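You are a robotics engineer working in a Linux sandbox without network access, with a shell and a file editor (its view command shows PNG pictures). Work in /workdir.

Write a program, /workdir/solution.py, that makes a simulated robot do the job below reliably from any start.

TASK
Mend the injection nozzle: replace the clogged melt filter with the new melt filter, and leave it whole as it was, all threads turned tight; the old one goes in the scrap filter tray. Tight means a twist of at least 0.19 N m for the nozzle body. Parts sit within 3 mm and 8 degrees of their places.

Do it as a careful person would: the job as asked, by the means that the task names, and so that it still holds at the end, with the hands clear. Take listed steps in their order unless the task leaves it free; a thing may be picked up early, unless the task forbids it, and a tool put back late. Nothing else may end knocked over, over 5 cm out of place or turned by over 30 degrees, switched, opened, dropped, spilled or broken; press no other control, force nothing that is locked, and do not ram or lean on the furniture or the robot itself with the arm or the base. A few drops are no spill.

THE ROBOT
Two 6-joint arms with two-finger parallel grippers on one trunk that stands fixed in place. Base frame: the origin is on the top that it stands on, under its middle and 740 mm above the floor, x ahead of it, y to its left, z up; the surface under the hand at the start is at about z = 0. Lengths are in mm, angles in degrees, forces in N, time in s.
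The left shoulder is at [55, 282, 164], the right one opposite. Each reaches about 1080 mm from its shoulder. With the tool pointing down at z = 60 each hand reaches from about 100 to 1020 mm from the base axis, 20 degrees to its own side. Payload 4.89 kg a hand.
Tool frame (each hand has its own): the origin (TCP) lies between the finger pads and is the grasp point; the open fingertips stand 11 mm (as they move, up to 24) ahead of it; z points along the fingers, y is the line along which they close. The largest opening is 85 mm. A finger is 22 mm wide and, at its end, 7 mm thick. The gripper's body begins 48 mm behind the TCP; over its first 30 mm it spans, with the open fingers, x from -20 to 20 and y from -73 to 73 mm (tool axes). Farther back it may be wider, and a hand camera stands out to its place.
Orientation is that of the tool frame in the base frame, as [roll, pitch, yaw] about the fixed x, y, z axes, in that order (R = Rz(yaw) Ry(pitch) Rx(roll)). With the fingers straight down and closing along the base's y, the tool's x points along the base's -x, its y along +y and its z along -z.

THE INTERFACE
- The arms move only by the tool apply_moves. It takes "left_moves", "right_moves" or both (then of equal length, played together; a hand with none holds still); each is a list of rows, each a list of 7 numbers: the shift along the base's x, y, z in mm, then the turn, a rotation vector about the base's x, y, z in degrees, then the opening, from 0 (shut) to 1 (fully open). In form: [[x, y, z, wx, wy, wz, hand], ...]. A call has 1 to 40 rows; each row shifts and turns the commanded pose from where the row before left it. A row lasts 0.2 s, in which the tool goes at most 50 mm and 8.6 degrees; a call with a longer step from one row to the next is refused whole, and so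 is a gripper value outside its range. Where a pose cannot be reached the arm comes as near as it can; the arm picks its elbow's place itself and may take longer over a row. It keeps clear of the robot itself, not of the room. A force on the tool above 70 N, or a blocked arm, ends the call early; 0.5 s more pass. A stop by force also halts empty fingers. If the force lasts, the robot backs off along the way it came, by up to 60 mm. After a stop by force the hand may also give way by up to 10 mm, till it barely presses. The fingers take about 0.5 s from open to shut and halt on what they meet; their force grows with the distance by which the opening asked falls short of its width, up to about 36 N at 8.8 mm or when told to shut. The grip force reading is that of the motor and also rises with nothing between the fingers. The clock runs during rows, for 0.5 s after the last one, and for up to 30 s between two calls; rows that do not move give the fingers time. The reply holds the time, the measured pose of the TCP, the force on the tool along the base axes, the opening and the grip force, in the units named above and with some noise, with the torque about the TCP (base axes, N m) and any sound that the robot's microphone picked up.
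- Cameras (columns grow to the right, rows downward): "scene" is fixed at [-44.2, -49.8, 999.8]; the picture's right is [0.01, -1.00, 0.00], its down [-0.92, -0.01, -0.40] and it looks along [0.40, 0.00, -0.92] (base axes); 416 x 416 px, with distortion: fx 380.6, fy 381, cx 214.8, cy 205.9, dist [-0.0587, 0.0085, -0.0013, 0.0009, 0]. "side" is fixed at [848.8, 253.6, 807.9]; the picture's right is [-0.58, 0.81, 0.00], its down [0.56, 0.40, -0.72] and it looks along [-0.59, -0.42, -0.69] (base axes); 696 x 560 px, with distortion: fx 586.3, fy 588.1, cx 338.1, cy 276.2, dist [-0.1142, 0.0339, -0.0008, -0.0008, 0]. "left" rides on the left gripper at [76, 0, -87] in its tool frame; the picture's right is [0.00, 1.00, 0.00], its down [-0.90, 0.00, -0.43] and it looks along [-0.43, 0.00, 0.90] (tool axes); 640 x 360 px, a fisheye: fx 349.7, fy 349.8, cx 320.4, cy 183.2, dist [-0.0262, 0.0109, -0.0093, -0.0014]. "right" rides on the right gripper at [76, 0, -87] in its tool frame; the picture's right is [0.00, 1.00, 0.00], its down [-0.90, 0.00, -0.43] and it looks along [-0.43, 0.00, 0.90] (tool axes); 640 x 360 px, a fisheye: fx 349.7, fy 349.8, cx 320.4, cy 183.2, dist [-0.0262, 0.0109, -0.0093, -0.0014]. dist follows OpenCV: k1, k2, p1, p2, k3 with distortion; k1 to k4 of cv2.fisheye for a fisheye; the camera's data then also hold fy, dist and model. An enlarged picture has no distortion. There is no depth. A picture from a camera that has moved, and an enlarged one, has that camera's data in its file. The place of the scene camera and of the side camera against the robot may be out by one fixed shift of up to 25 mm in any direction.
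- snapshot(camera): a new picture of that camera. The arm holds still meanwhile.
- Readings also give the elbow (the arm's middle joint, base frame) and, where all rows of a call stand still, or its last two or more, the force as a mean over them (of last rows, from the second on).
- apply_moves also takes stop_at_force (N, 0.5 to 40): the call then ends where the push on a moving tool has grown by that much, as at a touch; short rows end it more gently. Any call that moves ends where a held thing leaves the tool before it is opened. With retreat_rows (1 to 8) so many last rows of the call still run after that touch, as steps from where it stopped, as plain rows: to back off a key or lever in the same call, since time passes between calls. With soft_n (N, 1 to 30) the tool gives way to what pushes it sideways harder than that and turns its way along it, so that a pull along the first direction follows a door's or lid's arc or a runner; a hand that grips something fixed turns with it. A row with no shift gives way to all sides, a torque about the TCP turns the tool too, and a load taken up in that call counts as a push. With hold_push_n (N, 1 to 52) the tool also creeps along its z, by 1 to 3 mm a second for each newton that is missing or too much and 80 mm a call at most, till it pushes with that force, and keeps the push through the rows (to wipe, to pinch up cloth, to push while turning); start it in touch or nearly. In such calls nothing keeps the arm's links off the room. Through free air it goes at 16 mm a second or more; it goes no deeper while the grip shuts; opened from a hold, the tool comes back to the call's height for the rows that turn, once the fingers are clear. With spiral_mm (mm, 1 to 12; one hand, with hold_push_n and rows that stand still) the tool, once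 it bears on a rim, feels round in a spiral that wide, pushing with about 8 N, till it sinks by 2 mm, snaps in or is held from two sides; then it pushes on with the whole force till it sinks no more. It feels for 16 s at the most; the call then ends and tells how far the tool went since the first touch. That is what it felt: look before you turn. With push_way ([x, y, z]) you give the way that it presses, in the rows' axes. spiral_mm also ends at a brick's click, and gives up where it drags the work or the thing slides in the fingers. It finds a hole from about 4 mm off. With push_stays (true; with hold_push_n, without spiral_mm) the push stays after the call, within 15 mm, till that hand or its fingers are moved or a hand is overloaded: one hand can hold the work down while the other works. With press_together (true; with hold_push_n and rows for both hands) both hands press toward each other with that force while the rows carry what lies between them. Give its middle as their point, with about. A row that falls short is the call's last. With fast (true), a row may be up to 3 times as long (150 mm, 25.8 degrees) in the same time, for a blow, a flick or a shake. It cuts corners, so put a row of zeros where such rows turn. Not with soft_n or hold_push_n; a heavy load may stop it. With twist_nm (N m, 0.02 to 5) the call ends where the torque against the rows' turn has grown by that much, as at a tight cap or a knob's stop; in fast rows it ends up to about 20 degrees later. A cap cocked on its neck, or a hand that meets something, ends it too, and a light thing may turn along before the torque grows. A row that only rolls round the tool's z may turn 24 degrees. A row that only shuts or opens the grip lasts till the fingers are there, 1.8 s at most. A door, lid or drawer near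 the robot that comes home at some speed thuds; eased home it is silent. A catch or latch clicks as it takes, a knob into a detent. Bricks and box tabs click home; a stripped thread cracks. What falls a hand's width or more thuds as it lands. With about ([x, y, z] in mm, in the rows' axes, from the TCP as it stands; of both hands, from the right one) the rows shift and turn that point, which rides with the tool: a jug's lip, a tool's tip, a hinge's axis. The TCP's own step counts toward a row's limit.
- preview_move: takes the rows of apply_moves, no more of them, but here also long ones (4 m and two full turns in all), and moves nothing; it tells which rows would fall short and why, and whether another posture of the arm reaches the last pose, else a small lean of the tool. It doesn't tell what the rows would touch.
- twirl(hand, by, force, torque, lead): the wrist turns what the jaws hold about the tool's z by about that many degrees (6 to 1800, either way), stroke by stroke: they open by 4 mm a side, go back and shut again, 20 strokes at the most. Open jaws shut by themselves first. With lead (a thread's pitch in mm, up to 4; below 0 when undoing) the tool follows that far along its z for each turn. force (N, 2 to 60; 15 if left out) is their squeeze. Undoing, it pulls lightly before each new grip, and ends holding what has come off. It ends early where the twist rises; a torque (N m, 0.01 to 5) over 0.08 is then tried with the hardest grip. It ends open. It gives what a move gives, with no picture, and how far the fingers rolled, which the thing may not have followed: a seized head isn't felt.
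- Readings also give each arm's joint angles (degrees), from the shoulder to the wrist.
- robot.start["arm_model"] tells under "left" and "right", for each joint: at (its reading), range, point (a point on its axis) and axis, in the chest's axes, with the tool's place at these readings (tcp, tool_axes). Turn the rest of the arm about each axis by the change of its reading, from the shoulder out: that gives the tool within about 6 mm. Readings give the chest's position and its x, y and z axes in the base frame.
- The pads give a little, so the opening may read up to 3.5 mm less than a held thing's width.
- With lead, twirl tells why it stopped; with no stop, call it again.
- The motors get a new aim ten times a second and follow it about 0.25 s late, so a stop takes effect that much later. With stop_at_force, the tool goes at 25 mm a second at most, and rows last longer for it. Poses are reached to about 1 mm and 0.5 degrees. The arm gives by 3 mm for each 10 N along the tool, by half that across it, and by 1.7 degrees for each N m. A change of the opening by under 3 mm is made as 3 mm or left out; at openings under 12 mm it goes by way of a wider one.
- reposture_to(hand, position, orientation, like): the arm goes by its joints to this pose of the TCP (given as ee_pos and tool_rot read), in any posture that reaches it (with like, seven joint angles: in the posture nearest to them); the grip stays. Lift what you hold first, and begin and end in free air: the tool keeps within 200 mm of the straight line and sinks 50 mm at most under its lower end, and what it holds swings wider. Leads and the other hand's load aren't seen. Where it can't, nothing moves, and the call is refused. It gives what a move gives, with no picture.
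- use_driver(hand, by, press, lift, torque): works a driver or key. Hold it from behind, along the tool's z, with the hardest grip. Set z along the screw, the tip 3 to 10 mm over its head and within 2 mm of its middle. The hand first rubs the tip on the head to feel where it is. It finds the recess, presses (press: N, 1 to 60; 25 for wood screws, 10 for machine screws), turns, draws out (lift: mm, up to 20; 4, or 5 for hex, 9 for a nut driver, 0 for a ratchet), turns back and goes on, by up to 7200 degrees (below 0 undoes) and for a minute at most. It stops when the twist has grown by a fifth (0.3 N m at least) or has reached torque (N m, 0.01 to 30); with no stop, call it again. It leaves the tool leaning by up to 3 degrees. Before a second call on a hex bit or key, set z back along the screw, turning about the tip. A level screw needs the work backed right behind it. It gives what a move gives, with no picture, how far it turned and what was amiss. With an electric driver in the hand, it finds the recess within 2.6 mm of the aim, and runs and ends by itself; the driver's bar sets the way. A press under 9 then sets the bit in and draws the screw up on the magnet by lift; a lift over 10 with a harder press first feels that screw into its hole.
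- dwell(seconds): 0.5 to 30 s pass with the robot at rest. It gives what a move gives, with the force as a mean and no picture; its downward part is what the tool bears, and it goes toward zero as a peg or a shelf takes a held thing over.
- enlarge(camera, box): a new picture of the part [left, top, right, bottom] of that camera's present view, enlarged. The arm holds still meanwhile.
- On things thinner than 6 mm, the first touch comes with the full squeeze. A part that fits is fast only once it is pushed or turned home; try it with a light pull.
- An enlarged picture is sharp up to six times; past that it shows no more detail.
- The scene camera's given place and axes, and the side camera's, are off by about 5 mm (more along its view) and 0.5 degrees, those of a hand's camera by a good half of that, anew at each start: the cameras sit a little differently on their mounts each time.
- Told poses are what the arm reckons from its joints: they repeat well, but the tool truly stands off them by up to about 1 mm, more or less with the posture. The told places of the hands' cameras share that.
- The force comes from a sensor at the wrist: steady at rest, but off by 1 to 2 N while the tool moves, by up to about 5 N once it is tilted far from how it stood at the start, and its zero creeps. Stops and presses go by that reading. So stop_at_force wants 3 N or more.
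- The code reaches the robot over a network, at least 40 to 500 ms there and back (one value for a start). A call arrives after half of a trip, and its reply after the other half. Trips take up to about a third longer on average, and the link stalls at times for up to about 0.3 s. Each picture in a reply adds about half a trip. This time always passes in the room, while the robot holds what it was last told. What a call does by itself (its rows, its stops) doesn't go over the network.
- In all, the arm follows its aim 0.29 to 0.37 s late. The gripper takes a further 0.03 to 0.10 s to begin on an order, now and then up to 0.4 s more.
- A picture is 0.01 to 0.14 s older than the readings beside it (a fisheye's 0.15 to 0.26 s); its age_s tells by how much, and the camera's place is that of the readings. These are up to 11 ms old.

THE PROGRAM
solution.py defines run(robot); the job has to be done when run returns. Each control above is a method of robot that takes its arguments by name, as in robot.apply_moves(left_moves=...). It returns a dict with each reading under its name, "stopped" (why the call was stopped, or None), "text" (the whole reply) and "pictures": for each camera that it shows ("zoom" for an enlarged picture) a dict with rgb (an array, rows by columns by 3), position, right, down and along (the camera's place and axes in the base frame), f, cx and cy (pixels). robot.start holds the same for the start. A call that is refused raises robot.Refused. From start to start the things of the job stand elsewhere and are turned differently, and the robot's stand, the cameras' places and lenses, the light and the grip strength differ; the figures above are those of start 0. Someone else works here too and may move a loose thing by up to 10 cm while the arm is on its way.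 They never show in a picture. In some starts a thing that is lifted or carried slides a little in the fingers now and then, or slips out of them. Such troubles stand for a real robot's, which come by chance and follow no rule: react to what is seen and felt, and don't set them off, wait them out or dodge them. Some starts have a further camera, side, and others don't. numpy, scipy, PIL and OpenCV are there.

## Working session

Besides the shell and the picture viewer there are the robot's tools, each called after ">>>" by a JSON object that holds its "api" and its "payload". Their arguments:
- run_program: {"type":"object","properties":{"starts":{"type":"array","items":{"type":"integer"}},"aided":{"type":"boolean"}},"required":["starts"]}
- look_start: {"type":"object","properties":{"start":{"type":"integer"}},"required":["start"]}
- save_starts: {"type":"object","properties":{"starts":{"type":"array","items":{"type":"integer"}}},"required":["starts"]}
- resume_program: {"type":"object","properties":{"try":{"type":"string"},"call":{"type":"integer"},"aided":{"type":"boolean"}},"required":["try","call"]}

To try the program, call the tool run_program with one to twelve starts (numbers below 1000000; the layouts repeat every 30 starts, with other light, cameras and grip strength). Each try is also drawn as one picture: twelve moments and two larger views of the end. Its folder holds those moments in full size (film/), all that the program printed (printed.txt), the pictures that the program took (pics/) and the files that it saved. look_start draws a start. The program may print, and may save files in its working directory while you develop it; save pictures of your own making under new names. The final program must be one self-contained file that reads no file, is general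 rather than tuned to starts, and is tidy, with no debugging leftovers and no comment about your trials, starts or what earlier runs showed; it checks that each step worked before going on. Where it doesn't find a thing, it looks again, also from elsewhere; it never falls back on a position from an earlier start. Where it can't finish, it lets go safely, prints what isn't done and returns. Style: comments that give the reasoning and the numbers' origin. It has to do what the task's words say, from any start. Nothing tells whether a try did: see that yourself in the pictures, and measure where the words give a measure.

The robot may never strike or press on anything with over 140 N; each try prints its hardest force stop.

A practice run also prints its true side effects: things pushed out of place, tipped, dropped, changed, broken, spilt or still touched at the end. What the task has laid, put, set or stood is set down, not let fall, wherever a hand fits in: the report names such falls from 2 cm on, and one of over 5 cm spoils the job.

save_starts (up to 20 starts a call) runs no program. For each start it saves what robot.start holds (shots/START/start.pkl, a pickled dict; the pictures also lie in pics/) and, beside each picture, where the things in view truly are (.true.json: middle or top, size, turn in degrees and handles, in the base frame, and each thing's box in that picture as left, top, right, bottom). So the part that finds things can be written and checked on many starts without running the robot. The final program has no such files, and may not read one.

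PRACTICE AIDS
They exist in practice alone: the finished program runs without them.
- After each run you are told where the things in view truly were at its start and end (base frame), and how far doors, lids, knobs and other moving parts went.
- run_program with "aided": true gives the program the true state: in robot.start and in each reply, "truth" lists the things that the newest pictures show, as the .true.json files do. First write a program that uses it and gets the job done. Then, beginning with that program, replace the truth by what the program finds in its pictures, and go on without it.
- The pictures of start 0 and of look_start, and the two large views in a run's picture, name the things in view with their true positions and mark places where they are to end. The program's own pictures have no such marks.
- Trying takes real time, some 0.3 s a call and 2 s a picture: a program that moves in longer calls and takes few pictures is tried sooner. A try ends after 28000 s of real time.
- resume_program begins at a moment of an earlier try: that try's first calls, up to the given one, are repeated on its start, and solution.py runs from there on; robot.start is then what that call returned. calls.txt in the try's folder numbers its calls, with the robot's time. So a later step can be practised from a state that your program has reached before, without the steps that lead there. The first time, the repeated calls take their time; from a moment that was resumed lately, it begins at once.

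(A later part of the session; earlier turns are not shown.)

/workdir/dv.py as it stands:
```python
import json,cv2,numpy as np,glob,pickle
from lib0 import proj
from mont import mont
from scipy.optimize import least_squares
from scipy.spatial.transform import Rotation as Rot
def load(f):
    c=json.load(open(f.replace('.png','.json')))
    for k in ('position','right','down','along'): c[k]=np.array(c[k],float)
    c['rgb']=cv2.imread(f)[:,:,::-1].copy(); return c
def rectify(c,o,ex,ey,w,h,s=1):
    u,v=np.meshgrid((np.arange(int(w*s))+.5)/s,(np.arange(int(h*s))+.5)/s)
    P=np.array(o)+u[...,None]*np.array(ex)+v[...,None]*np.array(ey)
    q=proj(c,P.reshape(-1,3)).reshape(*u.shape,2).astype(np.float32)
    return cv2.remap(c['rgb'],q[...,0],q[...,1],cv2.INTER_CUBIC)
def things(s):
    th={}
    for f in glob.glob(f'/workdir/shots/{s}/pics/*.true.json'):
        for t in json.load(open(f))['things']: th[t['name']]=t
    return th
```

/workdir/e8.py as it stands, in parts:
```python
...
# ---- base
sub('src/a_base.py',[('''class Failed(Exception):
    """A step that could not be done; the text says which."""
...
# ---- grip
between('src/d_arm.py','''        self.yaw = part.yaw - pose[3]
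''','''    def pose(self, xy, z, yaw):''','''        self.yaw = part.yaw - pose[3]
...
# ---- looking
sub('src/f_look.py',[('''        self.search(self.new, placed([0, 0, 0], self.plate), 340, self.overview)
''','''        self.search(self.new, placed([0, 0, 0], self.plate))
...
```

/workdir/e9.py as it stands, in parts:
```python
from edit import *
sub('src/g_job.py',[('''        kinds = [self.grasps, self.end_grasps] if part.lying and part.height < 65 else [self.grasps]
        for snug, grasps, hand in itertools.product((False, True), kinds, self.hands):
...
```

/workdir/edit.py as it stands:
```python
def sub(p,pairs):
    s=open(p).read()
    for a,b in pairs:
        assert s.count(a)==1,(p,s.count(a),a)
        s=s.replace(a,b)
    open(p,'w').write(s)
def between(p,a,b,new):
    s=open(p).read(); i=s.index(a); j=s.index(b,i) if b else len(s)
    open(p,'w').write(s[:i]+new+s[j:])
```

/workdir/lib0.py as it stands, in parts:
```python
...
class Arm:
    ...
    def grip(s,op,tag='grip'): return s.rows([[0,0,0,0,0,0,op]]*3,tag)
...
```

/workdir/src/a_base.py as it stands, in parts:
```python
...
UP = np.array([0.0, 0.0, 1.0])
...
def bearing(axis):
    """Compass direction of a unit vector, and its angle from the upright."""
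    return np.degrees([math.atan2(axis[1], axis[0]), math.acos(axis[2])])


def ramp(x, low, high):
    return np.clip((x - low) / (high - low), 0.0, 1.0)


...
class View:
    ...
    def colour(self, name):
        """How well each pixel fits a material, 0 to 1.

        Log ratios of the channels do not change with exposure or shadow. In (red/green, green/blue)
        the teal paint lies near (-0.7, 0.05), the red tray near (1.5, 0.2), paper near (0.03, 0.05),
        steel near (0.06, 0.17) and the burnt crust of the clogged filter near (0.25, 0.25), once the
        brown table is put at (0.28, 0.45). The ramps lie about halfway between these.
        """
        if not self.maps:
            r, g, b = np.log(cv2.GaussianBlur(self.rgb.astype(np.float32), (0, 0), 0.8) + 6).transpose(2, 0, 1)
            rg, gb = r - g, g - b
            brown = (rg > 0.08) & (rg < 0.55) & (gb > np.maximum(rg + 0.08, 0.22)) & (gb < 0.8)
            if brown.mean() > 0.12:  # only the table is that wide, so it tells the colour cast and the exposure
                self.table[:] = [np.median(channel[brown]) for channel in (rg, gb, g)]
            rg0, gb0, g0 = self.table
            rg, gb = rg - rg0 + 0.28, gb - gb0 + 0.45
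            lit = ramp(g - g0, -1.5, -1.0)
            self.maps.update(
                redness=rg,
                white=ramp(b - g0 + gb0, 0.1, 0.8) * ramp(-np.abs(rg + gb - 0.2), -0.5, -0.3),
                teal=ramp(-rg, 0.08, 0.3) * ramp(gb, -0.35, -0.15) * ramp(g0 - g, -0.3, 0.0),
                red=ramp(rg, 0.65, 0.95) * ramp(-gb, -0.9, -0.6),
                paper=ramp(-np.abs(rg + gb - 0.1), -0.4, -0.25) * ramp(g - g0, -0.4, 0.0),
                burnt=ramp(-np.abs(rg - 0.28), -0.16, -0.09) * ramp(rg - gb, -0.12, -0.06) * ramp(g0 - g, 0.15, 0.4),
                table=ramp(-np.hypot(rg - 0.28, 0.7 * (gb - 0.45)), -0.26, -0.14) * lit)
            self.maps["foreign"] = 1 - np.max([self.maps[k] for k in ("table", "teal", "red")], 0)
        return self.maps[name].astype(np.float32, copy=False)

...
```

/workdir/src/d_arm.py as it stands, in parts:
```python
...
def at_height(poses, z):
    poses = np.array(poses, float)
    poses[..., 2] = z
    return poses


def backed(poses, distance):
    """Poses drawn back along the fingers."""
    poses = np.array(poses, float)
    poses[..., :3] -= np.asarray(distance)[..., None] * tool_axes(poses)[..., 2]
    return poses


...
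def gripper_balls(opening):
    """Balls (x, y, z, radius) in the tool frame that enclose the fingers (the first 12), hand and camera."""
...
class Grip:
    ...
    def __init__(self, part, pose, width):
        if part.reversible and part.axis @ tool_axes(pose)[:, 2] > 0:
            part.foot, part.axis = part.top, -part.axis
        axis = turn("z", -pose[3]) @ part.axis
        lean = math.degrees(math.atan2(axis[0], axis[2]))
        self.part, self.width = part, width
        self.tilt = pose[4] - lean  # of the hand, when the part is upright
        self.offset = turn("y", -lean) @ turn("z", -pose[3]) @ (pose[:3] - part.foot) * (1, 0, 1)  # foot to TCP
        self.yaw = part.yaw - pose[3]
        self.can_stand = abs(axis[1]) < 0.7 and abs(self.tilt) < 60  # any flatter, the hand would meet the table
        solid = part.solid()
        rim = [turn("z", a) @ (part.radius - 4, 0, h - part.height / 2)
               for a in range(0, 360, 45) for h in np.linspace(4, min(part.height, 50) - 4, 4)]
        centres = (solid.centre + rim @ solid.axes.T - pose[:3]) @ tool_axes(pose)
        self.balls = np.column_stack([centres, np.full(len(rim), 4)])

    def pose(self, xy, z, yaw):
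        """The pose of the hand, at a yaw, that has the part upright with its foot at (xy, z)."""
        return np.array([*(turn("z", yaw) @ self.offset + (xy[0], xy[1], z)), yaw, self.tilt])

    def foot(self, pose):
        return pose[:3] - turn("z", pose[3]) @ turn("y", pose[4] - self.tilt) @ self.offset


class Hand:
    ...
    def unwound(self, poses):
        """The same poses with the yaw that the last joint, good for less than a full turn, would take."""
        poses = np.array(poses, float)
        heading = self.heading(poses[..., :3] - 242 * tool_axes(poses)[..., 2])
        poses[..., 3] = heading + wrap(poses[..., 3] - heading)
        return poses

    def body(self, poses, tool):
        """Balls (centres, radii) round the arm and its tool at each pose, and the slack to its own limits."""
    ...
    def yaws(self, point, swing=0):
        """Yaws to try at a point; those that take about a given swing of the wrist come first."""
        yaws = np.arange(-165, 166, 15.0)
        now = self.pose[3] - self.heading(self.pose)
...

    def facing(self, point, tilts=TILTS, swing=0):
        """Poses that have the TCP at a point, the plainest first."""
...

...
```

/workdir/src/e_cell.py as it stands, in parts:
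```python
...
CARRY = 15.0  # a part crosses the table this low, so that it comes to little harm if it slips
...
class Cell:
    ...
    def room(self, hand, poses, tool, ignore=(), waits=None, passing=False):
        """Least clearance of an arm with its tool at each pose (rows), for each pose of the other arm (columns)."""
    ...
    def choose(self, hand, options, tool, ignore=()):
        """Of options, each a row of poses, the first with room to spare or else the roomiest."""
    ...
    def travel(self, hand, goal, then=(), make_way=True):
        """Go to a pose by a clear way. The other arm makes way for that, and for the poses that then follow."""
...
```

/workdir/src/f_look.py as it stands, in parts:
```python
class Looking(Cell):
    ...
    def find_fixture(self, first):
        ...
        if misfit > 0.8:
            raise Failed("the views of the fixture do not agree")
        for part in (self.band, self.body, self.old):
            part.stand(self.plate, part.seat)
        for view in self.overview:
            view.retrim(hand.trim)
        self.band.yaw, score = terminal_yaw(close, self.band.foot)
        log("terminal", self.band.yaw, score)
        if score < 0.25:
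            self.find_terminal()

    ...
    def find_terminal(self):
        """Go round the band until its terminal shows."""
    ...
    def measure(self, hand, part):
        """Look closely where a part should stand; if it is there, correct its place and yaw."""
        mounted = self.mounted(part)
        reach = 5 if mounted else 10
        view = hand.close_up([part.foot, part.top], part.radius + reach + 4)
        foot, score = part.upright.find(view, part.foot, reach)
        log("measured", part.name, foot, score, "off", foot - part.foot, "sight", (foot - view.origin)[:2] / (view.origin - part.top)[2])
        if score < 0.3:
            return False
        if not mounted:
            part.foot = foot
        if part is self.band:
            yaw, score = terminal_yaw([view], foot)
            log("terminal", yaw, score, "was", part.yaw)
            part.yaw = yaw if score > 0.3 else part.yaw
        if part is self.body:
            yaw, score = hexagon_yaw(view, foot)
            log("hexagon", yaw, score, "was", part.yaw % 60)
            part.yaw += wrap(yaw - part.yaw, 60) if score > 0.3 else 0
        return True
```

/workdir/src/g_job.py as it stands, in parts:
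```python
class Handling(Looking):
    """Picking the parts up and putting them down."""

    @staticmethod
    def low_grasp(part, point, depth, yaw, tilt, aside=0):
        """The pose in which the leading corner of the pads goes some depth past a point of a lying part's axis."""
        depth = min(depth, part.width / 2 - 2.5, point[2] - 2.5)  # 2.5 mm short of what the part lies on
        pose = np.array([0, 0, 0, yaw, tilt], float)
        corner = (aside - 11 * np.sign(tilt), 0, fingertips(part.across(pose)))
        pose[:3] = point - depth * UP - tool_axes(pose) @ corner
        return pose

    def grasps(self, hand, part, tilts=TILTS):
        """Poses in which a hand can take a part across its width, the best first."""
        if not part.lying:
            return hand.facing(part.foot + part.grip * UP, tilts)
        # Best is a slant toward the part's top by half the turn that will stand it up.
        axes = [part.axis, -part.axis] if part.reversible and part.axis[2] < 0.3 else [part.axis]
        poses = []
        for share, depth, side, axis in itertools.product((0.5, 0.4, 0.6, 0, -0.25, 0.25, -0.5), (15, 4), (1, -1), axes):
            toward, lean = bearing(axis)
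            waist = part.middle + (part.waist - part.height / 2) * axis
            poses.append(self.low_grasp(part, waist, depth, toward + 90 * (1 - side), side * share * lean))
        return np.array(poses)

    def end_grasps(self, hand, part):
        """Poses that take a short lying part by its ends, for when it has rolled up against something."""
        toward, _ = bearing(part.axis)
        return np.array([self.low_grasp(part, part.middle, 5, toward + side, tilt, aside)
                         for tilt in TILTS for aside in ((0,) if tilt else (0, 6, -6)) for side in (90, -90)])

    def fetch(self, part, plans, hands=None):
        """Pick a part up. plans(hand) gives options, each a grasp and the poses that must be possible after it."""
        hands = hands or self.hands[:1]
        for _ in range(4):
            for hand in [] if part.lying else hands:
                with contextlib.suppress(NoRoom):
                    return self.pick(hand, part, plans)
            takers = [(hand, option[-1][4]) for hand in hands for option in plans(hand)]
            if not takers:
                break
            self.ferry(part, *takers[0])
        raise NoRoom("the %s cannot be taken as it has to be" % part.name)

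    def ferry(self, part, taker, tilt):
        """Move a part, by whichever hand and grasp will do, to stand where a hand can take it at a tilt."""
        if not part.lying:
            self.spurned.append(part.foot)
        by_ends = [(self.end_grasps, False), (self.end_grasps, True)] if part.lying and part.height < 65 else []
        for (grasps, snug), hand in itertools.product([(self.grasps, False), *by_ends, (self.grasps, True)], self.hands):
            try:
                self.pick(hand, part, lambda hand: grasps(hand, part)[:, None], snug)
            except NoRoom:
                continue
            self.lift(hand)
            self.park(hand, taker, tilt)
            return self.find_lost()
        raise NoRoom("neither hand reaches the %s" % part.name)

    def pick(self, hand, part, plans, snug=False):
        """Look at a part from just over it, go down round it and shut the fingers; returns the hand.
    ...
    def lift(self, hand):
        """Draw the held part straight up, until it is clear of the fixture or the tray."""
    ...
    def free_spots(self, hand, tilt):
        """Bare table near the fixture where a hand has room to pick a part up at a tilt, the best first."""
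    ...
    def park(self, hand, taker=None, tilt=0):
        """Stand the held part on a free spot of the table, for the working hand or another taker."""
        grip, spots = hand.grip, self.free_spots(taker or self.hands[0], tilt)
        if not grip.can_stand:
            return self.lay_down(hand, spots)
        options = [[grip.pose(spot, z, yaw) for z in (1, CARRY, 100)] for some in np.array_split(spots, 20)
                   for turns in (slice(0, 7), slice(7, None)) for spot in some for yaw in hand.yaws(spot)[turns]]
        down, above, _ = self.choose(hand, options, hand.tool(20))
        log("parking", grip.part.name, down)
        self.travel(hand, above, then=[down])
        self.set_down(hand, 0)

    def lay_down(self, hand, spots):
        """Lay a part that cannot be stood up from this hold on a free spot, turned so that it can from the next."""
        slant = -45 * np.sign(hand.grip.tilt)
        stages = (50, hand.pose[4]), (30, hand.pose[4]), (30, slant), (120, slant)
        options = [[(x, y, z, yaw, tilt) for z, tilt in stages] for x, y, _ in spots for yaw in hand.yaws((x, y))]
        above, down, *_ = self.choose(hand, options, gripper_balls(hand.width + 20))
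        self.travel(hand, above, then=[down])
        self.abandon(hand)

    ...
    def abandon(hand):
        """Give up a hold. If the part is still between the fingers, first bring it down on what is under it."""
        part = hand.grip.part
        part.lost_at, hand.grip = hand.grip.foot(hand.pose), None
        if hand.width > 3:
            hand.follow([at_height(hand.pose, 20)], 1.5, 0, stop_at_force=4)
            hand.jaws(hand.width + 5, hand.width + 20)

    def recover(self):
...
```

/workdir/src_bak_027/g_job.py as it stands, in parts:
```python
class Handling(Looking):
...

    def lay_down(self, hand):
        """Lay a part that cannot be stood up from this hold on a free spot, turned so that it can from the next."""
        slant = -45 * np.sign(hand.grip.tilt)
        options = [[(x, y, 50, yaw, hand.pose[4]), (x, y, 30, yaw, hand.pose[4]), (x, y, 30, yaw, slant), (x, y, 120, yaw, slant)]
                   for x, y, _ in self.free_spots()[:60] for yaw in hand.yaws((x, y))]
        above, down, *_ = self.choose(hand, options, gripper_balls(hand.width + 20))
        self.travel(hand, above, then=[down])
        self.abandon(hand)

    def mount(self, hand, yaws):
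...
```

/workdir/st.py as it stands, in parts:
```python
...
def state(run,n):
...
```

```bash
cd /workdir && cat src/z_dev.py src/z_res.py src/z_drop.py st.py edit.py sh.sh; cat resume.txt; ls runs | tail -30
```

```text
# ---- development logging
import pickle, time as _time, traceback
np.set_printoptions(precision=1, suppress=True, linewidth=200)
LOG = []
_update = Hand.update
def _update2(self, reply):
    _update(self, reply); self.force = np.array(reply[self.side + "_wrist_force"], float)
Hand.update = _update2
class Spy:
    def __init__(s, robot):
        s._r = robot; s.start = robot.start; s.Refused = robot.Refused; s.n = 0; s.truth = {}; s.t = 0; s.last = None
        s.take(robot.start)
    def take(s, r):
        t = r.get('truth')
        if isinstance(t, dict): t = t.get('things', t)
        if t:
            s.fresh = {x['name']: x for x in t}
            s.truth.update(s.fresh)
        s.t = r.get('time', s.t)
    def __getattr__(s, name):
        f = getattr(s._r, name)
        def call(**kw):
            s.n += 1
            r = f(**kw); s.take(r)
            extra = [l for l in r['text'].split('\n') if l and not l.startswith(('left_', 'right_', 'chest', 'time', 'right joints', 'left joints', 'stopped in', 'every row', 'head pan', 'hardest press'))]
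            if name not in ('snapshot', 'enlarge'):
                s.last = r
                if extra: print('   #%d' % s.n, name, [e[:200] for e in extra], file=FULL)
                if r.get('stopped') and 'was asked' not in r['stopped'] and 'amount asked' not in r['stopped']: print('   #%d' % s.n, 'STOP', r['stopped'][:130], file=FULL)
            else:
                h = [h for h in JOB.hands if h.side == kw['camera']]; h = h[0] if h else JOB.hands[0]
                LOG.append(dict(n=s.n, name=name, trim=h.trim.copy(), side=h.side, pose=h.pose.copy(), axes=h.axes.copy(), width=h.width, load=h.grip and h.grip.part.name, truth=dict(s.truth), plate=JOB.plate, tray=JOB.tray, leaflet=JOB.leaflet, block=JOB.block, parts={p.name: (p.foot, p.axis, p.yaw) for p in JOB.parts}, by=[f.name for f in traceback.extract_stack()[-7:-1]]))
            return r
        return call
NAMES = {'heater band': 'heater band', 'nozzle body': 'nozzle body', 'new filter': 'new melt filter', 'clogged filter': 'clogged melt filter', 'leaflet': 'nozzle leaflet', 'tray': 'scrap', 'terminal': 'heater band', 'hexagon': 'nozzle body'}
def log(*what):
    sp = SPY
    txt = ' '.join('%.2f' % w if isinstance(w, (float, np.floating)) else str(np.round(w, 2) if isinstance(w, np.ndarray) else w)[:90] for w in what)
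    for w in what[:2]:
        if isinstance(w, str) and w in NAMES and what[0] in ('measured', 'leaflet', 'tray', 'terminal', 'hexagon', 'found') and NAMES[w] in sp.truth:
            t = sp.truth[NAMES[w]]; txt += '   TRUE%s %s yaw %s tilt %s' % ('' if NAMES[w] in sp.fresh else '(old)', t.get('centre', t.get('top')), t.get('yaw'), t.get('tilt'))
    print('#%d t=%.0f %s' % (sp.n, sp.t, txt), file=FULL); FULL.flush()
    if what[0] == 'FAILED': print('#%d' % sp.n, txt)
_init = Job.__init__
def _init2(self, robot):
    global JOB
    _init(self, robot); JOB = self
Job.__init__ = _init2
import copy, os
def save_state(job, step):
    if 'overview' in job.__dict__ and not os.path.exists('overview.pkl'):
        pickle.dump([(v.data, v.origin, v.axes, v.clear) for v in job.overview], open('overview.pkl', 'wb'))
    def plain(o, skip=()):
        return {k: v for k, v in o.__dict__.items() if k not in ('robot', 'overview', 'hands', 'parts', 'band', 'body', 'old', 'new', 'upright', 'side_on', 'grip', 'part') + skip}
    S = dict(step=step, job=plain(job), parts=[plain(p) for p in job.parts], hands=[(plain(h, ('lens',)), h.grip and (h.grip.part.name, plain(h.grip))) for h in job.hands])
    STATES[SPY.n] = copy.deepcopy(S); pickle.dump(STATES, open('states.pkl', 'wb'))
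STATES = {}
_recover = Job.recover
def _recover2(self):
    save_state(self, CURRENT[0]); return _recover(self)
Job.recover = _recover2
CURRENT = [None]
_persist = Job.persist
def _persist2(self, step):
    CURRENT[0] = step.__name__; log('STEP', step.__name__); return _persist(self, step)
Job.persist = _persist2
_run = run
def run(robot):
    global FULL, SPY
    FULL = open('log.txt', 'w'); LOG.clear(); STATES.clear()
    t0 = _time.time(); SPY = Spy(robot)
    try:
        _run(SPY)
    except Exception:
        traceback.print_exc(); traceback.print_exc(file=FULL)
    print('END calls %d t=%.0f real %.0f cpu %.0f MB %d' % (SPY.n, SPY.t, _time.time() - t0, _time.process_time(), __import__('resource').getrusage(0).ru_maxrss // 1024), file=FULL); FULL.close()
    pickle.dump(LOG, open('log.pkl', 'wb'))


# ---- resume from a saved state: resume.txt has lines "RUN CALL [python]"; the one that matches the hands is taken
import json
def _load(f):
    c = json.load(open(f.replace('.png', '.json')))
    for k in ('position', 'right', 'down', 'along'): c[k] = np.array(c[k], float)
    c['rgb'] = cv2.imread(f)[:, :, ::-1].copy(); return c
def _run(robot):
    now = robot.start
    def off(line):
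        S = pickle.load(open('/workdir/runs/%s/states.pkl' % line.split()[0], 'rb'))[int(line.split()[1])]
        return sum(np.linalg.norm(d['pose'][:3] - now[d['side'] + '_ee_pos']) for d, _ in S['hands'])
    line = min(open('/workdir/resume.txt').read().strip().split('\n'), key=off)
    print('resuming', line, 'off', round(off(line), 1))
    run_dir, n = line.split()[:2]; n = int(n); run_dir = '/workdir/runs/' + run_dir
    robot.start = pickle.load(open('/workdir/shots/%d/start.pkl' % (int(run_dir.split('start')[1]) % 30), 'rb'))
    states = pickle.load(open(run_dir + '/states.pkl', 'rb'))
    job = Job(robot); robot.n = n
    S = states[n]
    job.__dict__.update(S['job'])
    for p, d in zip(job.parts, S['parts']): p.__dict__.update(d)
    job.hands.sort(key=lambda h: h.side != S['hands'][0][0]['side'])
    for h, (d, g) in zip(job.hands, S['hands']):
        h.lens = _load(run_dir + '/pics/000_%s.png' % h.side) if 'lens_cam' not in d else {**d['lens_cam'], 'rgb': np.zeros((360, 640, 3), np.uint8)}
        h.__dict__.update(d); h.update(now)
        if g:
            h.grip = Grip.__new__(Grip); h.grip.can_stand = abs(g[1]['tilt']) < 60; h.grip.__dict__.update(g[1]); h.grip.part = [p for p in job.parts if p.name == g[0]][0]
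        h.lens_cam = {k: v for k, v in h.lens.items() if k != 'rgb'}
    if 'posts' not in job.__dict__:
        job.posts = [e['pose'] for e in pickle.load(open(run_dir + '/log.pkl', 'rb')) if e['name'] == 'snapshot'][:3]
    job.overview = []
    for data, o, a, c in pickle.load(open(run_dir + '/overview.pkl', 'rb')):
        v = View(data); v.origin, v.axes, v.clear = o, a, c; job.overview.append(v)
    steps = [s for s, _ in job.steps()]; steps = steps[[s.__name__ for s in steps].index(S['step']):]
    exec(' '.join(line.split(' ', 2)[2:]), globals(), locals())
    try:
        for step in steps: job.persist(step)
    except Failed as why:
        print('Not done:', why)


# ---- practice only: let each part go once in mid-carry, to exercise the recovery
_send = Hand.send
DROP = {}
def _send2(self, steps, still=0, **options):
    by = [f.name for f in traceback.extract_stack()[-5:-1]]
    if self.grip and ('lift' in by or 'travel' in by):
        if not DROP:
            rng = np.random.default_rng(int(np.asarray(self.robot.start['pictures']['scene']['rgb']).sum()))
            for step in ('take_off_band', 'take_off_body', 'scrap_old_filter', 'fit_new_filter', 'screw_on_body', 'slide_on_band'):
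                DROP[step] = int(rng.integers(3, 30 if step == 'take_off_band' else 22))
            DROP[rng.choice(['take_off_band', 'slide_on_band'])] = DROP[rng.choice(['take_off_body', 'screw_on_body'])] = 10 ** 6
        k = DROP[CURRENT[0]]
        if k < len(steps):
            DROP[CURRENT[0]] = 10 ** 6
            rows = self.rows(list(steps[:k + 1]) + [np.zeros(6)] * 6)[-40:]
            for r in rows[-7:-3]: r[6] = (self.width + 12) / 85
            name = self.grip.part.name
            self.update(self.robot.apply_moves(**{self.side + '_moves': rows}))
            if abs(self.width - self.grip.width) <= 3:
                log('LETGO', name, 'kept'); return _send(self, steps[k + 1:], still, **options)
            log('LETGO', name, self.grip.foot(self.pose), self.width)
            return 'let go'
        DROP[CURRENT[0]] -= len(steps)
    return _send(self, steps, still, **options)
Hand.send = _send2
_run3 = run
def run(robot):
    DROP.clear(); _run3(robot)
from dl import *
import dl,copy
def state(run,n):
    S=pickle.load(open('runs/'+run+'/states.pkl','rb'))[n]
    job=Job(R0); job.__dict__.update(S['job'])
    for p,d in zip(job.parts,S['parts']): p.__dict__.update(d)
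    job.hands.sort(key=lambda h:h.side!=S['hands'][0][0]['side'])
    for h,(d,g) in zip(job.hands,S['hands']):
        h.__dict__.update(d)
        if g: h.grip=Grip.__new__(Grip); h.grip.__dict__.update(g[1]); h.grip.part=[p for p in job.parts if p.name==g[0]][0]
    job.overview=[]
    for data,o,a,c in pickle.load(open('runs/'+run+'/overview.pkl','rb')):
        v=View(data); v.origin,v.axes,v.clear=o,a,c; job.overview.append(v)
    return job
def sub(p,pairs):
    s=open(p).read()
    for a,b in pairs:
        assert s.count(a)==1,(p,s.count(a),a)
        s=s.replace(a,b)
    open(p,'w').write(s)
def between(p,a,b,new):
    s=open(p).read(); i=s.index(a); j=s.index(b,i) if b else len(s)
    open(p,'w').write(s[:i]+new+s[j:])
#!/bin/sh
# sh.sh run from to : compact log
awk -v a=$2 -v b=$3 '{ if (match($0,/#[0-9]+/)) {n=substr($0,RSTART+1,RLENGTH-1)+0}; if (n>=a && n<=b) print }' runs/$1/log.txt | grep -v "stops so far\| undo \| do up " | sed -e 's/ t=[0-9]*//' -e 's/  */ /g' -e 's/ need .*//' -e 's/\.0\([], ]\)/\1/g' -e 's/ sight \[[^]]*\]//' | if [ -z "$4" ]; then grep -v " travel "; else cat; fi | cut -c1-150
030_start48 92
030_start59 125
030_start36 85
030_start30 108
030_start41 91
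030_start37 76
030_start45 141
030_start35 76
030_start55 252
029_start125 87
030_start44 73
029_start123
029_start124
029_start125
029_start126
029_start127
029_start128
029_start129
029_start130
029_start131
030_start30
030_start33
030_start35
030_start36
030_start37
030_start41
030_start43
030_start44
030_start45
030_start48
030_start55
030_start59
031_start48
032_start59
033_start36
034_start41
035_start30
036_start45
037_start35
038_start55
039_start125
```

```bash
cd /workdir && ./sh.sh 039_start125 0 400 t | head -90
```

```text
#87 STEP scrap_old_filter
#89 travel left [ 836.8 181.3 300.4 -127.5 0.3] room 12.00
#89 travel right [ 530. -286. 440. 0. 0.] room 12.00
#94 travel left [837.4 181.5 300.5 -7.6 -0.2] room 12.00
#97 travel left [835.8 181.6 300.2 112.5 -0.2] room 12.00
#100 leaflet [628.5 148. 108.8] tray [987.5 41.5 112.5] block [858.7 389.1 90. ] TRUE [626, 151, 133] yaw 110 tilt 0
#100 candidates [886. 170.6 21. 90. 0. 0.3]
#100 travel left [886. 170.6 161. 112.1 0. ] room 12.00
#103 travel left [886. 170.6 161. -37.9 0. ] room 12.00
#106 found clogged filter [888.5 170.9 25.9 272. 19.4] 0.30 TRUE [888, 170, 21] yaw 0 tilt 90
#106 burnt 1.00
#107 travel left [883.7 170.8 111.5 2. -10. ] room 12.00
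#112 took clogged filter 46.10 [ 0.3 -0.1 0.4 0.2 -0.1] [-0.2 -0.3 0.5]
#113 lifted clogged filter [ 0.1 -0.4 -1.1] 46.10 None
#113 travel left [745. 371.6 50. 142.2 -10.2] room 8.00
#118 travel left [ 836.8 181.3 300.4 -127.5 0.3] room 12.00
#121 travel left [837.4 181.5 300.5 -7.6 -0.2] room 12.00
#124 travel left [835.8 181.6 300.2 112.5 -0.2] room 12.00
#127 leaflet [628.5 148. 108.8] tray [987.5 41.5 112.5] block [858.7 389.1 90. ] TRUE [626, 151, 133] yaw 110 tilt 0
#127 candidates [751. 365.6 9. 45. 0. 0.4]
#127 travel left [751. 365.6 149. 126.6 0. ] room 12.00
#130 travel left [751. 365.6 149. -23.4 0. ] room 12.00
#133 found clogged filter [750.9 367.6 9.4 231. -2. ] 0.44 TRUE [751, 367, 9] yaw -40 tilt 90
#133 burnt 1.00
#134 travel left [ 749.6 366. 88. -129. 0. ] room 12.00
#139 took clogged filter 17.90 [-0.1 -0.2 0.3 -0.4 0.4] [-0.5 -0.2 1.2]
#140 lifted clogged filter [ 0. -0.4 -1.3] 17.90 None
#140 travel left [745. 371.6 50. 112.2 0.4] room 12.00
#145 travel left [ 836.8 181.3 300.4 -127.5 0.3] room 12.00
#148 travel left [837.4 181.5 300.5 -7.6 -0.2] room 12.00
#151 travel left [835.8 181.6 300.2 112.5 -0.2] room 12.00
#154 leaflet [628.5 148. 108.8] tray [987.5 41.5 112.5] block [858.7 389.1 90. ] TRUE [626, 151, 133] yaw 110 tilt 0
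#154 candidates [748. 368.6 9. 105. 0. 0.3]
#154 travel left [748. 368.6 149. 126.9 0. ] room 12.00
#157 travel left [748. 368.6 149. -23.1 0. ] room 12.00
#160 found clogged filter [748. 369.4 8.2 292.6 0.2] 0.51 TRUE [748, 369, 9] yaw -158 tilt 90
#160 burnt 1.00
#161 travel left [748.8 367.6 88. -67.4 0. ] room 12.00
#166 took clogged filter 17.60 [ 0.2 -0.1 0.3 -0. 0. ] [-0.4 -0.5 1. ]
#167 lifted clogged filter [-0.5 -0.8 -1.4] 17.60 None
#167 travel left [745. 371.6 50. 112.2 0. ] room 12.00
#172 travel left [ 836.8 181.3 300.4 -127.5 0.3] room 12.00
#175 travel left [837.4 181.5 300.5 -7.6 -0.2] room 12.00
#178 travel left [835.8 181.6 300.2 112.5 -0.2] room 12.00
#181 leaflet [628.5 148. 108.8] tray [987.5 41.5 112.5] block [858.7 389.1 90. ] TRUE [626, 151, 133] yaw 110 tilt 0
#181 candidates [748. 368.6 9. 105. 0. 0.3]
#181 travel left [748. 368.6 149. 126.9 0. ] room 12.00
#184 travel left [748. 368.6 149. -23.1 0. ] room 12.00
#187 found clogged filter [745.4 371.6 8.7 292.4 0.4] 0.47 TRUE [745, 371, 9] yaw 22 tilt 90
#187 burnt 1.00
#188 travel left [746.1 369.7 88. -67.6 0. ] room 12.00
#195 took clogged filter 17.60 [ 0.1 -0.4 0.2 -0.1 -0.2] [ 0.1 -0.6 0.4]
#196 lifted clogged filter [-0.5 -0.6 -1. ] 17.60 None
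#196 travel left [745. 371.6 50. -67.8 -0.2] room 12.00
#201 travel left [ 836.8 181.3 300.4 -127.5 0.3] room 12.00
#204 travel left [837.4 181.5 300.5 -7.6 -0.2] room 12.00
#207 travel left [835.8 181.6 300.2 112.5 -0.2] room 12.00
#210 leaflet [628.5 148. 108.8] tray [987.5 41.5 112.5] block [858.7 389.1 90. ] TRUE [626, 151, 133] yaw 110 tilt 0
#210 candidates [742. 374.6 9. 105. 0. 0.3]
#210 travel left [742. 374.6 149. 127.5 0. ] room 12.00
#213 travel left [742. 374.6 149. -22.5 0. ] room 12.00
#216 found clogged filter [744.4 374.4 8.8 292.6 0.2] 0.48 TRUE [744, 373, 9] yaw 22 tilt 90
#216 burnt 1.00
#216 FAILED scrap_old_filter the clogged filter cannot be taken as it has to be
#217 travel left [745.2 372.5 88. -67.4 0. ] room 12.00
#224 took clogged filter 17.60 [ 0.3 0.4 -0.7 0.3 0.3] [-0.1 -0.8 -0.1]
#225 lifted clogged filter [ 0. -0.6 -1.5] 17.60 None
#225 travel left [745. 371.6 50. 112.2 0.3] room 12.00
#230 travel left [ 836.8 181.3 300.4 -127.5 0.3] room 10.45
#233 travel left [837.4 181.5 300.5 -7.6 -0.2] room 10.24
#236 travel left [835.8 181.6 300.2 112.5 -0.2] room 10.17
#239 leaflet [628.5 148. 108.8] tray [987.5 41.5 112.5] block [858.7 389.1 90. ] TRUE [626, 151, 133] yaw 110 tilt 0
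#239 candidates [748. 371.6 9. 105. 0. 0.3]
#239 travel left [748. 371.6 149. 127.2 0. ] room 9.99
#242 travel left [748. 371.6 149. -22.8 0. ] room 12.00
#245 found clogged filter [745.9 371.8 9. 112.4 -1.2] 0.51 TRUE [746, 371, 9] yaw -158 tilt 90
#245 burnt 0.99
#246 travel left [745.1 373.6 88. 112.4 0. ] room 12.00
#252 took clogged filter 17.60 [ 0.1 -0.2 0.9 -0. 0.2] [ 0. -1. 0.3]
#253 lifted clogged filter [-0.1 -0.5 -1.5] 17.60 None
#253 travel left [745. 371.6 50. 112.2 0.3] room 12.00
#258 travel left [ 836.8 181.3 300.4 -127.5 0.3] room 10.45
#261 travel left [837.4 181.5 300.5 -7.6 -0.2] room 9.16
#264 travel left [835.8 181.6 300.2 112.5 -0.2] room 10.16
#267 leaflet [628.5 148. 108.8] tray [987.5 41.5 112.5] block [858.7 389.1 90. ] TRUE [626, 151, 133] yaw 110 tilt 0
#267 candidates [748. 368.6 9. 105. 0. 0.3]
#267 travel left [748. 368.6 149. 126.9 0. ] room 9.75
#270 travel left [748. 368.6 149. -23.1 0. ] room 12.00
#273 found clogged filter [745.6 370.1 8.2 292.6 0.4] 0.49 TRUE [746, 369, 9] yaw -158 tilt 90
#273 burnt 1.00
```

```bash
cd /workdir && cat dl.py | head -40; cat > t16.py <<'E'
from st import *
import pickle
np.set_printoptions(precision=1,suppress=True,linewidth=200)
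print(list(pickle.load(open('runs/039_start125/states.pkl','rb'))))
E
python3 t16.py
```

```text
import pickle,glob,json,cv2,numpy as np
exec(''.join(open(f'/workdir/src/{f}.py').read() for f in ('a_base','b_flat','c_round','d_arm','e_cell','f_look','g_job')))
from dv import load,mont
np.set_printoptions(precision=2,suppress=True,linewidth=200)
def log(*a): pass
NAMES = {'heater band': 'heater band', 'nozzle body': 'nozzle body', 'new filter': 'new melt filter', 'clogged filter': 'clogged melt filter'}
def entries(run):
    L=pickle.load(open(run+'/log.pkl','rb'))
    if isinstance(L,dict): L=L['pics']
    F=[f for f in sorted(glob.glob(run+'/pics/*.png'),key=lambda f:int(f.split('/')[-1].split('_')[0])) if '/000_' not in f]
    F=F[-len(L):]
    for e,f in zip(L,F): e['file']=f; e['run']=run
    return L
def view(e,trim=None):
    v=View(load(e['file']),e['trim'] if trim is None else trim)
    b=gripper_balls(e['width'])[:18]; v.hide(e['pose'][:3]+b[:,:3]@e['axes'].T,1.25*b[:,3])
    return v
def gam(v): return (255*(v.rgb[:,:,::-1]/255.)**.65).astype(np.uint8).copy()
class R0:
    start=pickle.load(open('/workdir/shots/0/start.pkl','rb'))
def cell(e):
    j=Job(R0); j.plate,j.tray,j.leaflet,j.block=e['plate'],e['tray'],e['leaflet'],e.get('block')
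    for p in j.parts: p.foot,p.axis,p.yaw=e['parts'][p.name]
    return j
def overlay(v,part,pose,im=None,col=(0,255,0)):
    im=gam(v) if im is None else im
    got={}
    orig=v.along_edges
    def spy(points,tangents,blur):
        a,c=orig(points,tangents,blur); got['p'],got['a']=points[0],a[0]; return a,c
    v.along_edges=spy; s=part.scores([v],np.array(pose,float)[None],0.3); del v.along_edges
    for (x,y),a in zip(v.pixels(got['p']),got['a']): cv2.circle(im,(int(x),int(y)),2,(0,255,0) if a>0.3 else (0,0,255) if a<0 else (0,255,255),-1)
    cv2.putText(im,'%.2f'%s[0,0],(5,40),0,0.7,(0,255,255),2)
    return im
[87, 216, 329, 441, 549, 657, 770, 883]
```

```bash
cd /workdir && cat > t16.py <<'E'
from st import *
import pickle
np.set_printoptions(precision=1,suppress=True,linewidth=200)
j=state('039_start125',216)
print(j.plate,j.tray,j.leaflet,j.block,[(p.name,p.foot,p.axis) for p in j.parts], j.margin, j.floor, j.blocked)
part=j.old
for hand in j.hands:
    g=j.grasps(hand,part)
    g=hand.unwound(g)
    size=18;opening=38
    tool=np.vstack([gripper_balls(size)[:12], gripper_balls(opening)])
    top=part.top[2]+part.radius
    for p in g[:26]:
        poses=np.array([p,p+(0,0,CARRY,0,0),backed(p,top-p[2]+70)])
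        print(hand.side,p,j.room(hand,poses,tool,[part]).max(1), hand.body(poses,tool)[2])
    break
E
python3 t16.py
```

```text
[850.  191.6  90.4] [987.5  41.6 112.5] [628.5 148.  108.8] [858.7 389.1  90. ] [('heater band', array([850.2,  57.7,   0. ]), array([0., 0., 1.])), ('nozzle body', array([759.4, 281.8,   0. ]), array([0., 0., 1.])), ('clogged filter', array([735.6, 395.6,   9. ]), array([ 0.4, -0.9,  0. ])), ('new filter', array([719.3, 413. ,   0. ]), array([0., 0., 1.]))] 8.0 0.0 []
left [748.6 364.2  27.1 -67.4  45. ] [-27.7 -19.1 -16. ] [119.6 119.6  92.7]
left [740.2 384.5  27.1 112.6  45. ] [4.  7.2 1.7] [83.4 83.4 89.2]
left [748.6 364.2  27.1 112.6 -45. ] [-27.7 -19.1 -16. ] [44.4 44.4 41.3]
left [740.2 384.5  27.1 -67.4 -45. ] [4.  7.2 1.7] [80.6 80.6 74.8]
left [748.6 364.2  29.6 -67.4  45. ] [-25.2 -17.9 -14.4] [119.6 119.6  93.8]
left [740.2 384.5  29.6 112.6  45. ] [4.  8.6 2.4] [83.4 83.4 88.9]
left [748.6 364.2  29.6 112.6 -45. ] [-25.2 -17.1 -14.4] [44.4 44.4 41.4]
left [740.2 384.5  29.6 -67.4 -45. ] [4.  8.6 2.4] [80.6 80.6 75.1]
left [747.1 367.8  28.2 -67.4  36. ] [-25.5 -12.6  -1.4] [113.5 113.5 116.1]
left [741.7 380.9  28.2 112.6  36. ] [ 8.8 12.   6.9] [79.5 79.5 83.5]
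left [747.1 367.8  28.2 112.6 -36. ] [-14.9  -3.8  -1.4] [50.5 50.5 47.9]
left [741.7 380.9  28.2 -67.4 -36. ] [ 8.8 12.   6.9] [84.5 84.5 80.5]
left [747.1 367.8  30.7 -67.4  36. ] [-24.9 -10.1   0.1] [113.5 113.5 116. ]
left [741.7 380.9  30.7 112.6  36. ] [ 8.9 12.   7.6] [79.5 79.5 83.4]
left [747.1 367.8  30.7 112.6 -36. ] [-12.4  -2.2   0.1] [50.5 50.5 48. ]
left [741.7 380.9  30.7 -67.4 -36. ] [ 8.9 12.   7.6] [84.5 84.5 80.6]
left [750.1 360.7  25.3 -67.4  54. ] [-41.8 -31.2 -28. ] [103.7 102.3  63.2]
left [738.7 388.   25.3 112.6  54. ] [ 0.4  2.  -4.4] [88.3 88.3 96.2]
left [750.1 360.7  25.3 112.6 -54. ] [-41.8 -31.2 -28. ] [37.1 37.1 33.7]
left [738.7 388.   25.3 -67.4 -54. ] [ 0.4  2.  -4.4] [75.7 75.7 67.8]
left [750.1 360.7  27.8 -67.4  54. ] [-39.9 -28.7 -26.4] [103.5 102.   64.5]
left [738.7 388.   27.8 112.6  54. ] [ 0.4  3.2 -3.7] [88.3 88.3 95.9]
left [750.1 360.7  27.8 112.6 -54. ] [-39.9 -28.7 -26.4] [37.1 37.1 33.8]
left [738.7 388.   27.8 -67.4 -54. ] [ 0.4  3.2 -3.7] [75.7 75.7 68.1]
left [745.2 372.5  26.2 -67.4   0. ] [11.5 12.  12. ] [97.3 97.3 97.3]
left [743.6 376.2  26.2 112.6   0. ] [10.2 12.  12. ] [67. 67. 67.]
```

```bash
cd /workdir && cp -r src src_bak_039 && cat > e10.py <<'E'
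from edit import *
sub('src/a_base.py',[("white=ramp(b - g0 + gb0, 0.1, 0.8)","white=ramp(b - g0 + gb0, -0.6, 1.0)")])
sub('src/f_look.py',[("        if score < 0.25:\n            self.find_terminal()","        if score < 0.3:\n            self.find_terminal()")])
between('src/g_job.py',"    def grasps(self, hand, part, tilts=TILTS):","    def fetch(",'''    @staticmethod
    def grasps(hand, part, tilts=TILTS):
        """Poses in which a hand can take a standing part, the plainest first."""
        return hand.facing(part.foot + part.grip * UP, tilts)

    def side_grasps(self, part, shares):
        """Poses that take a lying part across its width, slanted toward its top by these shares of its lean."""
        axes = [part.axis, -part.axis] if part.reversible and part.axis[2] < 0.3 else [part.axis]
        poses = []
        for share, depth, side, axis in itertools.product(shares, (15, 4), (1, -1), axes):
            toward, lean = bearing(axis)
            waist = part.middle + (part.waist - part.height / 2) * axis
            poses.append([self.low_grasp(part, waist, depth, toward + 90 * (1 - side), side * share * lean)])
        return poses

    def end_grasps(self, part):
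        """Poses that take a lying part by its ends, for when it has rolled up against something."""
        toward, _ = bearing(part.axis)
        return [[self.low_grasp(part, part.middle, 5, toward + side, tilt, aside)]
                for tilt in TILTS for aside in ((0,) if tilt else (0, 6, -6)) for side in (90, -90)]

    def holds(self, part):
        """Ways to take a part that is only to be moved, the best first: plans, and whether the pick is snug."""
        if not part.lying:
            return [(lambda hand: self.grasps(hand, part)[:, None], snug) for snug in (False, True)]
        # A slant of about half the lean lets the hand stand the part up; other holds only get it to more room.
        raising, flat = self.side_grasps(part, (0.5, 0.4, 0.6)), self.side_grasps(part, (0, -0.25, 0.25, -0.5))
        ends = self.end_grasps(part) if part.height < 65 else []  # the fingers open 85 mm
        kinds = (raising, False), (flat, False), (ends, False), (ends, True), (raising, True), (flat, True)
        return [(lambda hand, options=options: options, snug) for options, snug in kinds]

''')
between('src/g_job.py',"        by_ends = [","            except NoRoom:\n                continue\n            self.lift(hand)",'''        for (plans, snug), hand in itertools.product(self.holds(part), self.hands):
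            try:
                self.pick(hand, part, plans, snug)
''')
between('src/g_job.py',"        grip, spots = hand.grip, self.free_spots(taker","        options = [[grip.pose(spot, z, yaw)",'''        grip = hand.grip
        if not grip.can_stand:
            return self.lay_down(hand)
        spots = self.free_spots(taker or self.hands[0], tilt)
''')
between('src/g_job.py',"    def lay_down(","        self.travel(hand, above, then=[down])\n        self.abandon",'''    def lay_down(self, hand):
        """Lay a part that cannot be stood up from this hold on a free spot, turned so that it can from the next."""
        self.spurned.append(hand.pose)
        down = np.array([(x, y, 30, yaw, hand.pose[4]) for x, y, _ in self.free_spots(hand, 0)
                         for yaw in hand.yaws((x, y))])
        raising = down * (1, 1, 1, 1, 0) + (0, 0, 0, hand.grip.toward, 45)
        options = np.stack([at_height(down, 50), down, raising, backed(raising, 70)], 1)
        above, down, *_ = self.choose(hand, options, gripper_balls(hand.width + 20))
''')
sub('src/g_job.py',[("        part.lost_at, hand.grip = hand.grip.foot(hand.pose), None\n","        part.lost_at, part.yaw, hand.grip = hand.grip.foot(hand.pose), hand.pose[3] + hand.grip.yaw, None\n")])
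sub('src/d_arm.py',[("        self.yaw = part.yaw - pose[3]\n","        self.yaw, self.toward = part.yaw - pose[3], bearing(axis)[0]  # its turn and its lean's, from the hand's yaw\n")])
sub('src/z_res.py',[("h.grip.can_stand = abs(g[1]['tilt']) < 60;","h.grip.can_stand = abs(g[1]['tilt']) < 60; h.grip.toward = 0;")])
E
python3 e10.py && ./build.sh z_dev.py z_res.py && awk 'length>120 {print FILENAME": "FNR": "length}' src/[a-g]_*.py
```

```text
src/e_cell.py: 162: 122
src/f_look.py: 250: 137
```

>>> {"api": "resume_program", "payload": {"try": "029_start125", "call": 87, "aided": true}}

```text
start 125: the program ran to its end; ended at 393 s after 108 calls; force stops 0; side effects: none; picture: runs/040_start125/film.png
truly, at the start (base frame, mm): new melt filter middle [719.0, 412.0, 23.0], turned 17.0 degrees; heater band middle [853.0, 190.0, 78.0], turned 90.0 degrees; nozzle body middle [850.0, 190.0, 85.0], turned 90.0 degrees; scrap top [988.0, 38.0, 4.0], turned 112.0 degrees; nozzle leaflet middle [626.0, 151.0, 133.0], turned 110.0 degrees; parts bin middle [500.0, 710.0, 60.0], turned 91.0 degrees; parts bin middle [500.0, -330.0, 60.0], turned 91.0 degrees; sealing ring middle [559.0, 682.0, 8.0], turned 0.0 degrees
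truly, at the end (base frame, mm): new melt filter middle [850.0, 191.0, 65.0], turned 0.0 degrees; heater band middle [853.0, 190.0, 78.0], turned 90.0 degrees; nozzle body middle [850.0, 190.0, 85.0], turned 93.0 degrees; clogged melt filter middle [974.0, 37.0, 27.0], turned 64.0 degrees; scrap top [988.0, 38.0, 4.0], turned 112.0 degrees; nozzle leaflet middle [626.0, 151.0, 133.0], turned 110.0 degrees; parts bin middle [500.0, -330.0, 60.0], turned 91.0 degrees; brass bush middle [574.0, -290.0, 15.0], turned 0.0 degrees; brass bush middle [576.0, -329.0, 15.0], turned 0.0 degrees; brass bush middle [524.0, -372.0, 15.0], turned 0.0 degrees; brass bush middle [576.0, -371.0, 15.0], turned 0.0 degrees
resuming 029_start125 87 off 92.3
```

>>> {"api": "resume_program", "payload": {"try": "030_start37", "call": 76, "aided": true}}

```text
start 37: the program ran to its end; ended at 516 s after 179 calls; force stops 0; side effects: none; picture: runs/041_start37/film.png
truly, at the start (base frame, mm): new melt filter middle [826.0, 111.0, 23.0], turned 125.0 degrees; heater band middle [853.0, 190.0, 78.0], turned 90.0 degrees; nozzle body middle [850.0, 190.0, 85.0], turned 90.0 degrees; scrap top [852.0, -90.0, 4.0], turned 81.0 degrees; parts bin middle [500.0, -330.0, 60.0], turned 91.0 degrees; brass bush middle [574.0, -290.0, 15.0], turned 0.0 degrees; brass bush middle [576.0, -329.0, 15.0], turned 0.0 degrees; nozzle leaflet middle [639.0, 73.0, 133.0], turned 101.0 degrees; brass bush middle [524.0, -372.0, 15.0], turned 0.0 degrees; brass bush middle [576.0, -371.0, 15.0], turned 0.0 degrees
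truly, at the end (base frame, mm): new melt filter middle [850.0, 190.0, 65.0], turned 131.0 degrees; heater band middle [853.0, 190.0, 78.0], turned 91.0 degrees; nozzle body middle [850.0, 190.0, 85.0], turned 92.0 degrees; clogged melt filter middle [857.0, -55.0, 27.0], turned 103.0 degrees; scrap top [852.0, -89.0, 4.0], turned 81.0 degrees; parts bin middle [500.0, -330.0, 60.0], turned 91.0 degrees; brass bush middle [574.0, -290.0, 15.0], turned 0.0 degrees; brass bush middle [576.0, -329.0, 15.0], turned 0.0 degrees; nozzle leaflet middle [639.0, 73.0, 133.0], turned 101.0 degrees; brass bush middle [524.0, -372.0, 15.0], turned 0.0 degrees; brass bush middle [576.0, -371.0, 15.0], turned 0.0 degrees
resuming 030_start37 76 off 0.3
#242 FAILED slide_on_band there is no room for the left arm
```

>>> {"api": "resume_program", "payload": {"try": "030_start44", "call": 73, "aided": true}}

```text
start 44: the program ran to its end; ended at 534 s after 163 calls; force stops 0; side effects: none; picture: runs/042_start44/film.png
truly, at the start (base frame, mm): new melt filter middle [93.0, -154.0, 23.0], turned 7.0 degrees; heater band middle [197.0, 10.0, 78.0], turned -90.0 degrees; nozzle body middle [200.0, 10.0, 85.0], turned -90.0 degrees; scrap top [162.0, 212.0, 4.0], turned -85.0 degrees; nozzle leaflet middle [474.0, 15.0, 133.0], turned -70.0 degrees; parts bin middle [550.0, 530.0, 60.0], turned -89.0 degrees; brass bush middle [474.0, 529.0, 15.0], turned 180.0 degrees; parts bin middle [550.0, -510.0, 60.0], turned -89.0 degrees; sealing ring middle [551.0, -481.0, 8.0], turned 180.0 degrees; sealing ring middle [491.0, -482.0, 8.0], turned 180.0 degrees; brass bush middle [474.0, 570.0, 15.0], turned 180.0 degrees; brass bush middle [526.0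, 572.0, 15.0], turned 180.0 degrees
truly, at the end (base frame, mm): new melt filter middle [200.0, 10.0, 65.0], turned 27.0 degrees; heater band middle [198.0, 10.0, 78.0], turned -91.0 degrees; nozzle body middle [200.0, 10.0, 85.0], turned -36.0 degrees; clogged melt filter middle [164.0, 190.0, 27.0], turned -75.0 degrees; scrap top [162.0, 212.0, 4.0], turned -85.0 degrees
resuming 030_start44 73 off 0.4
```

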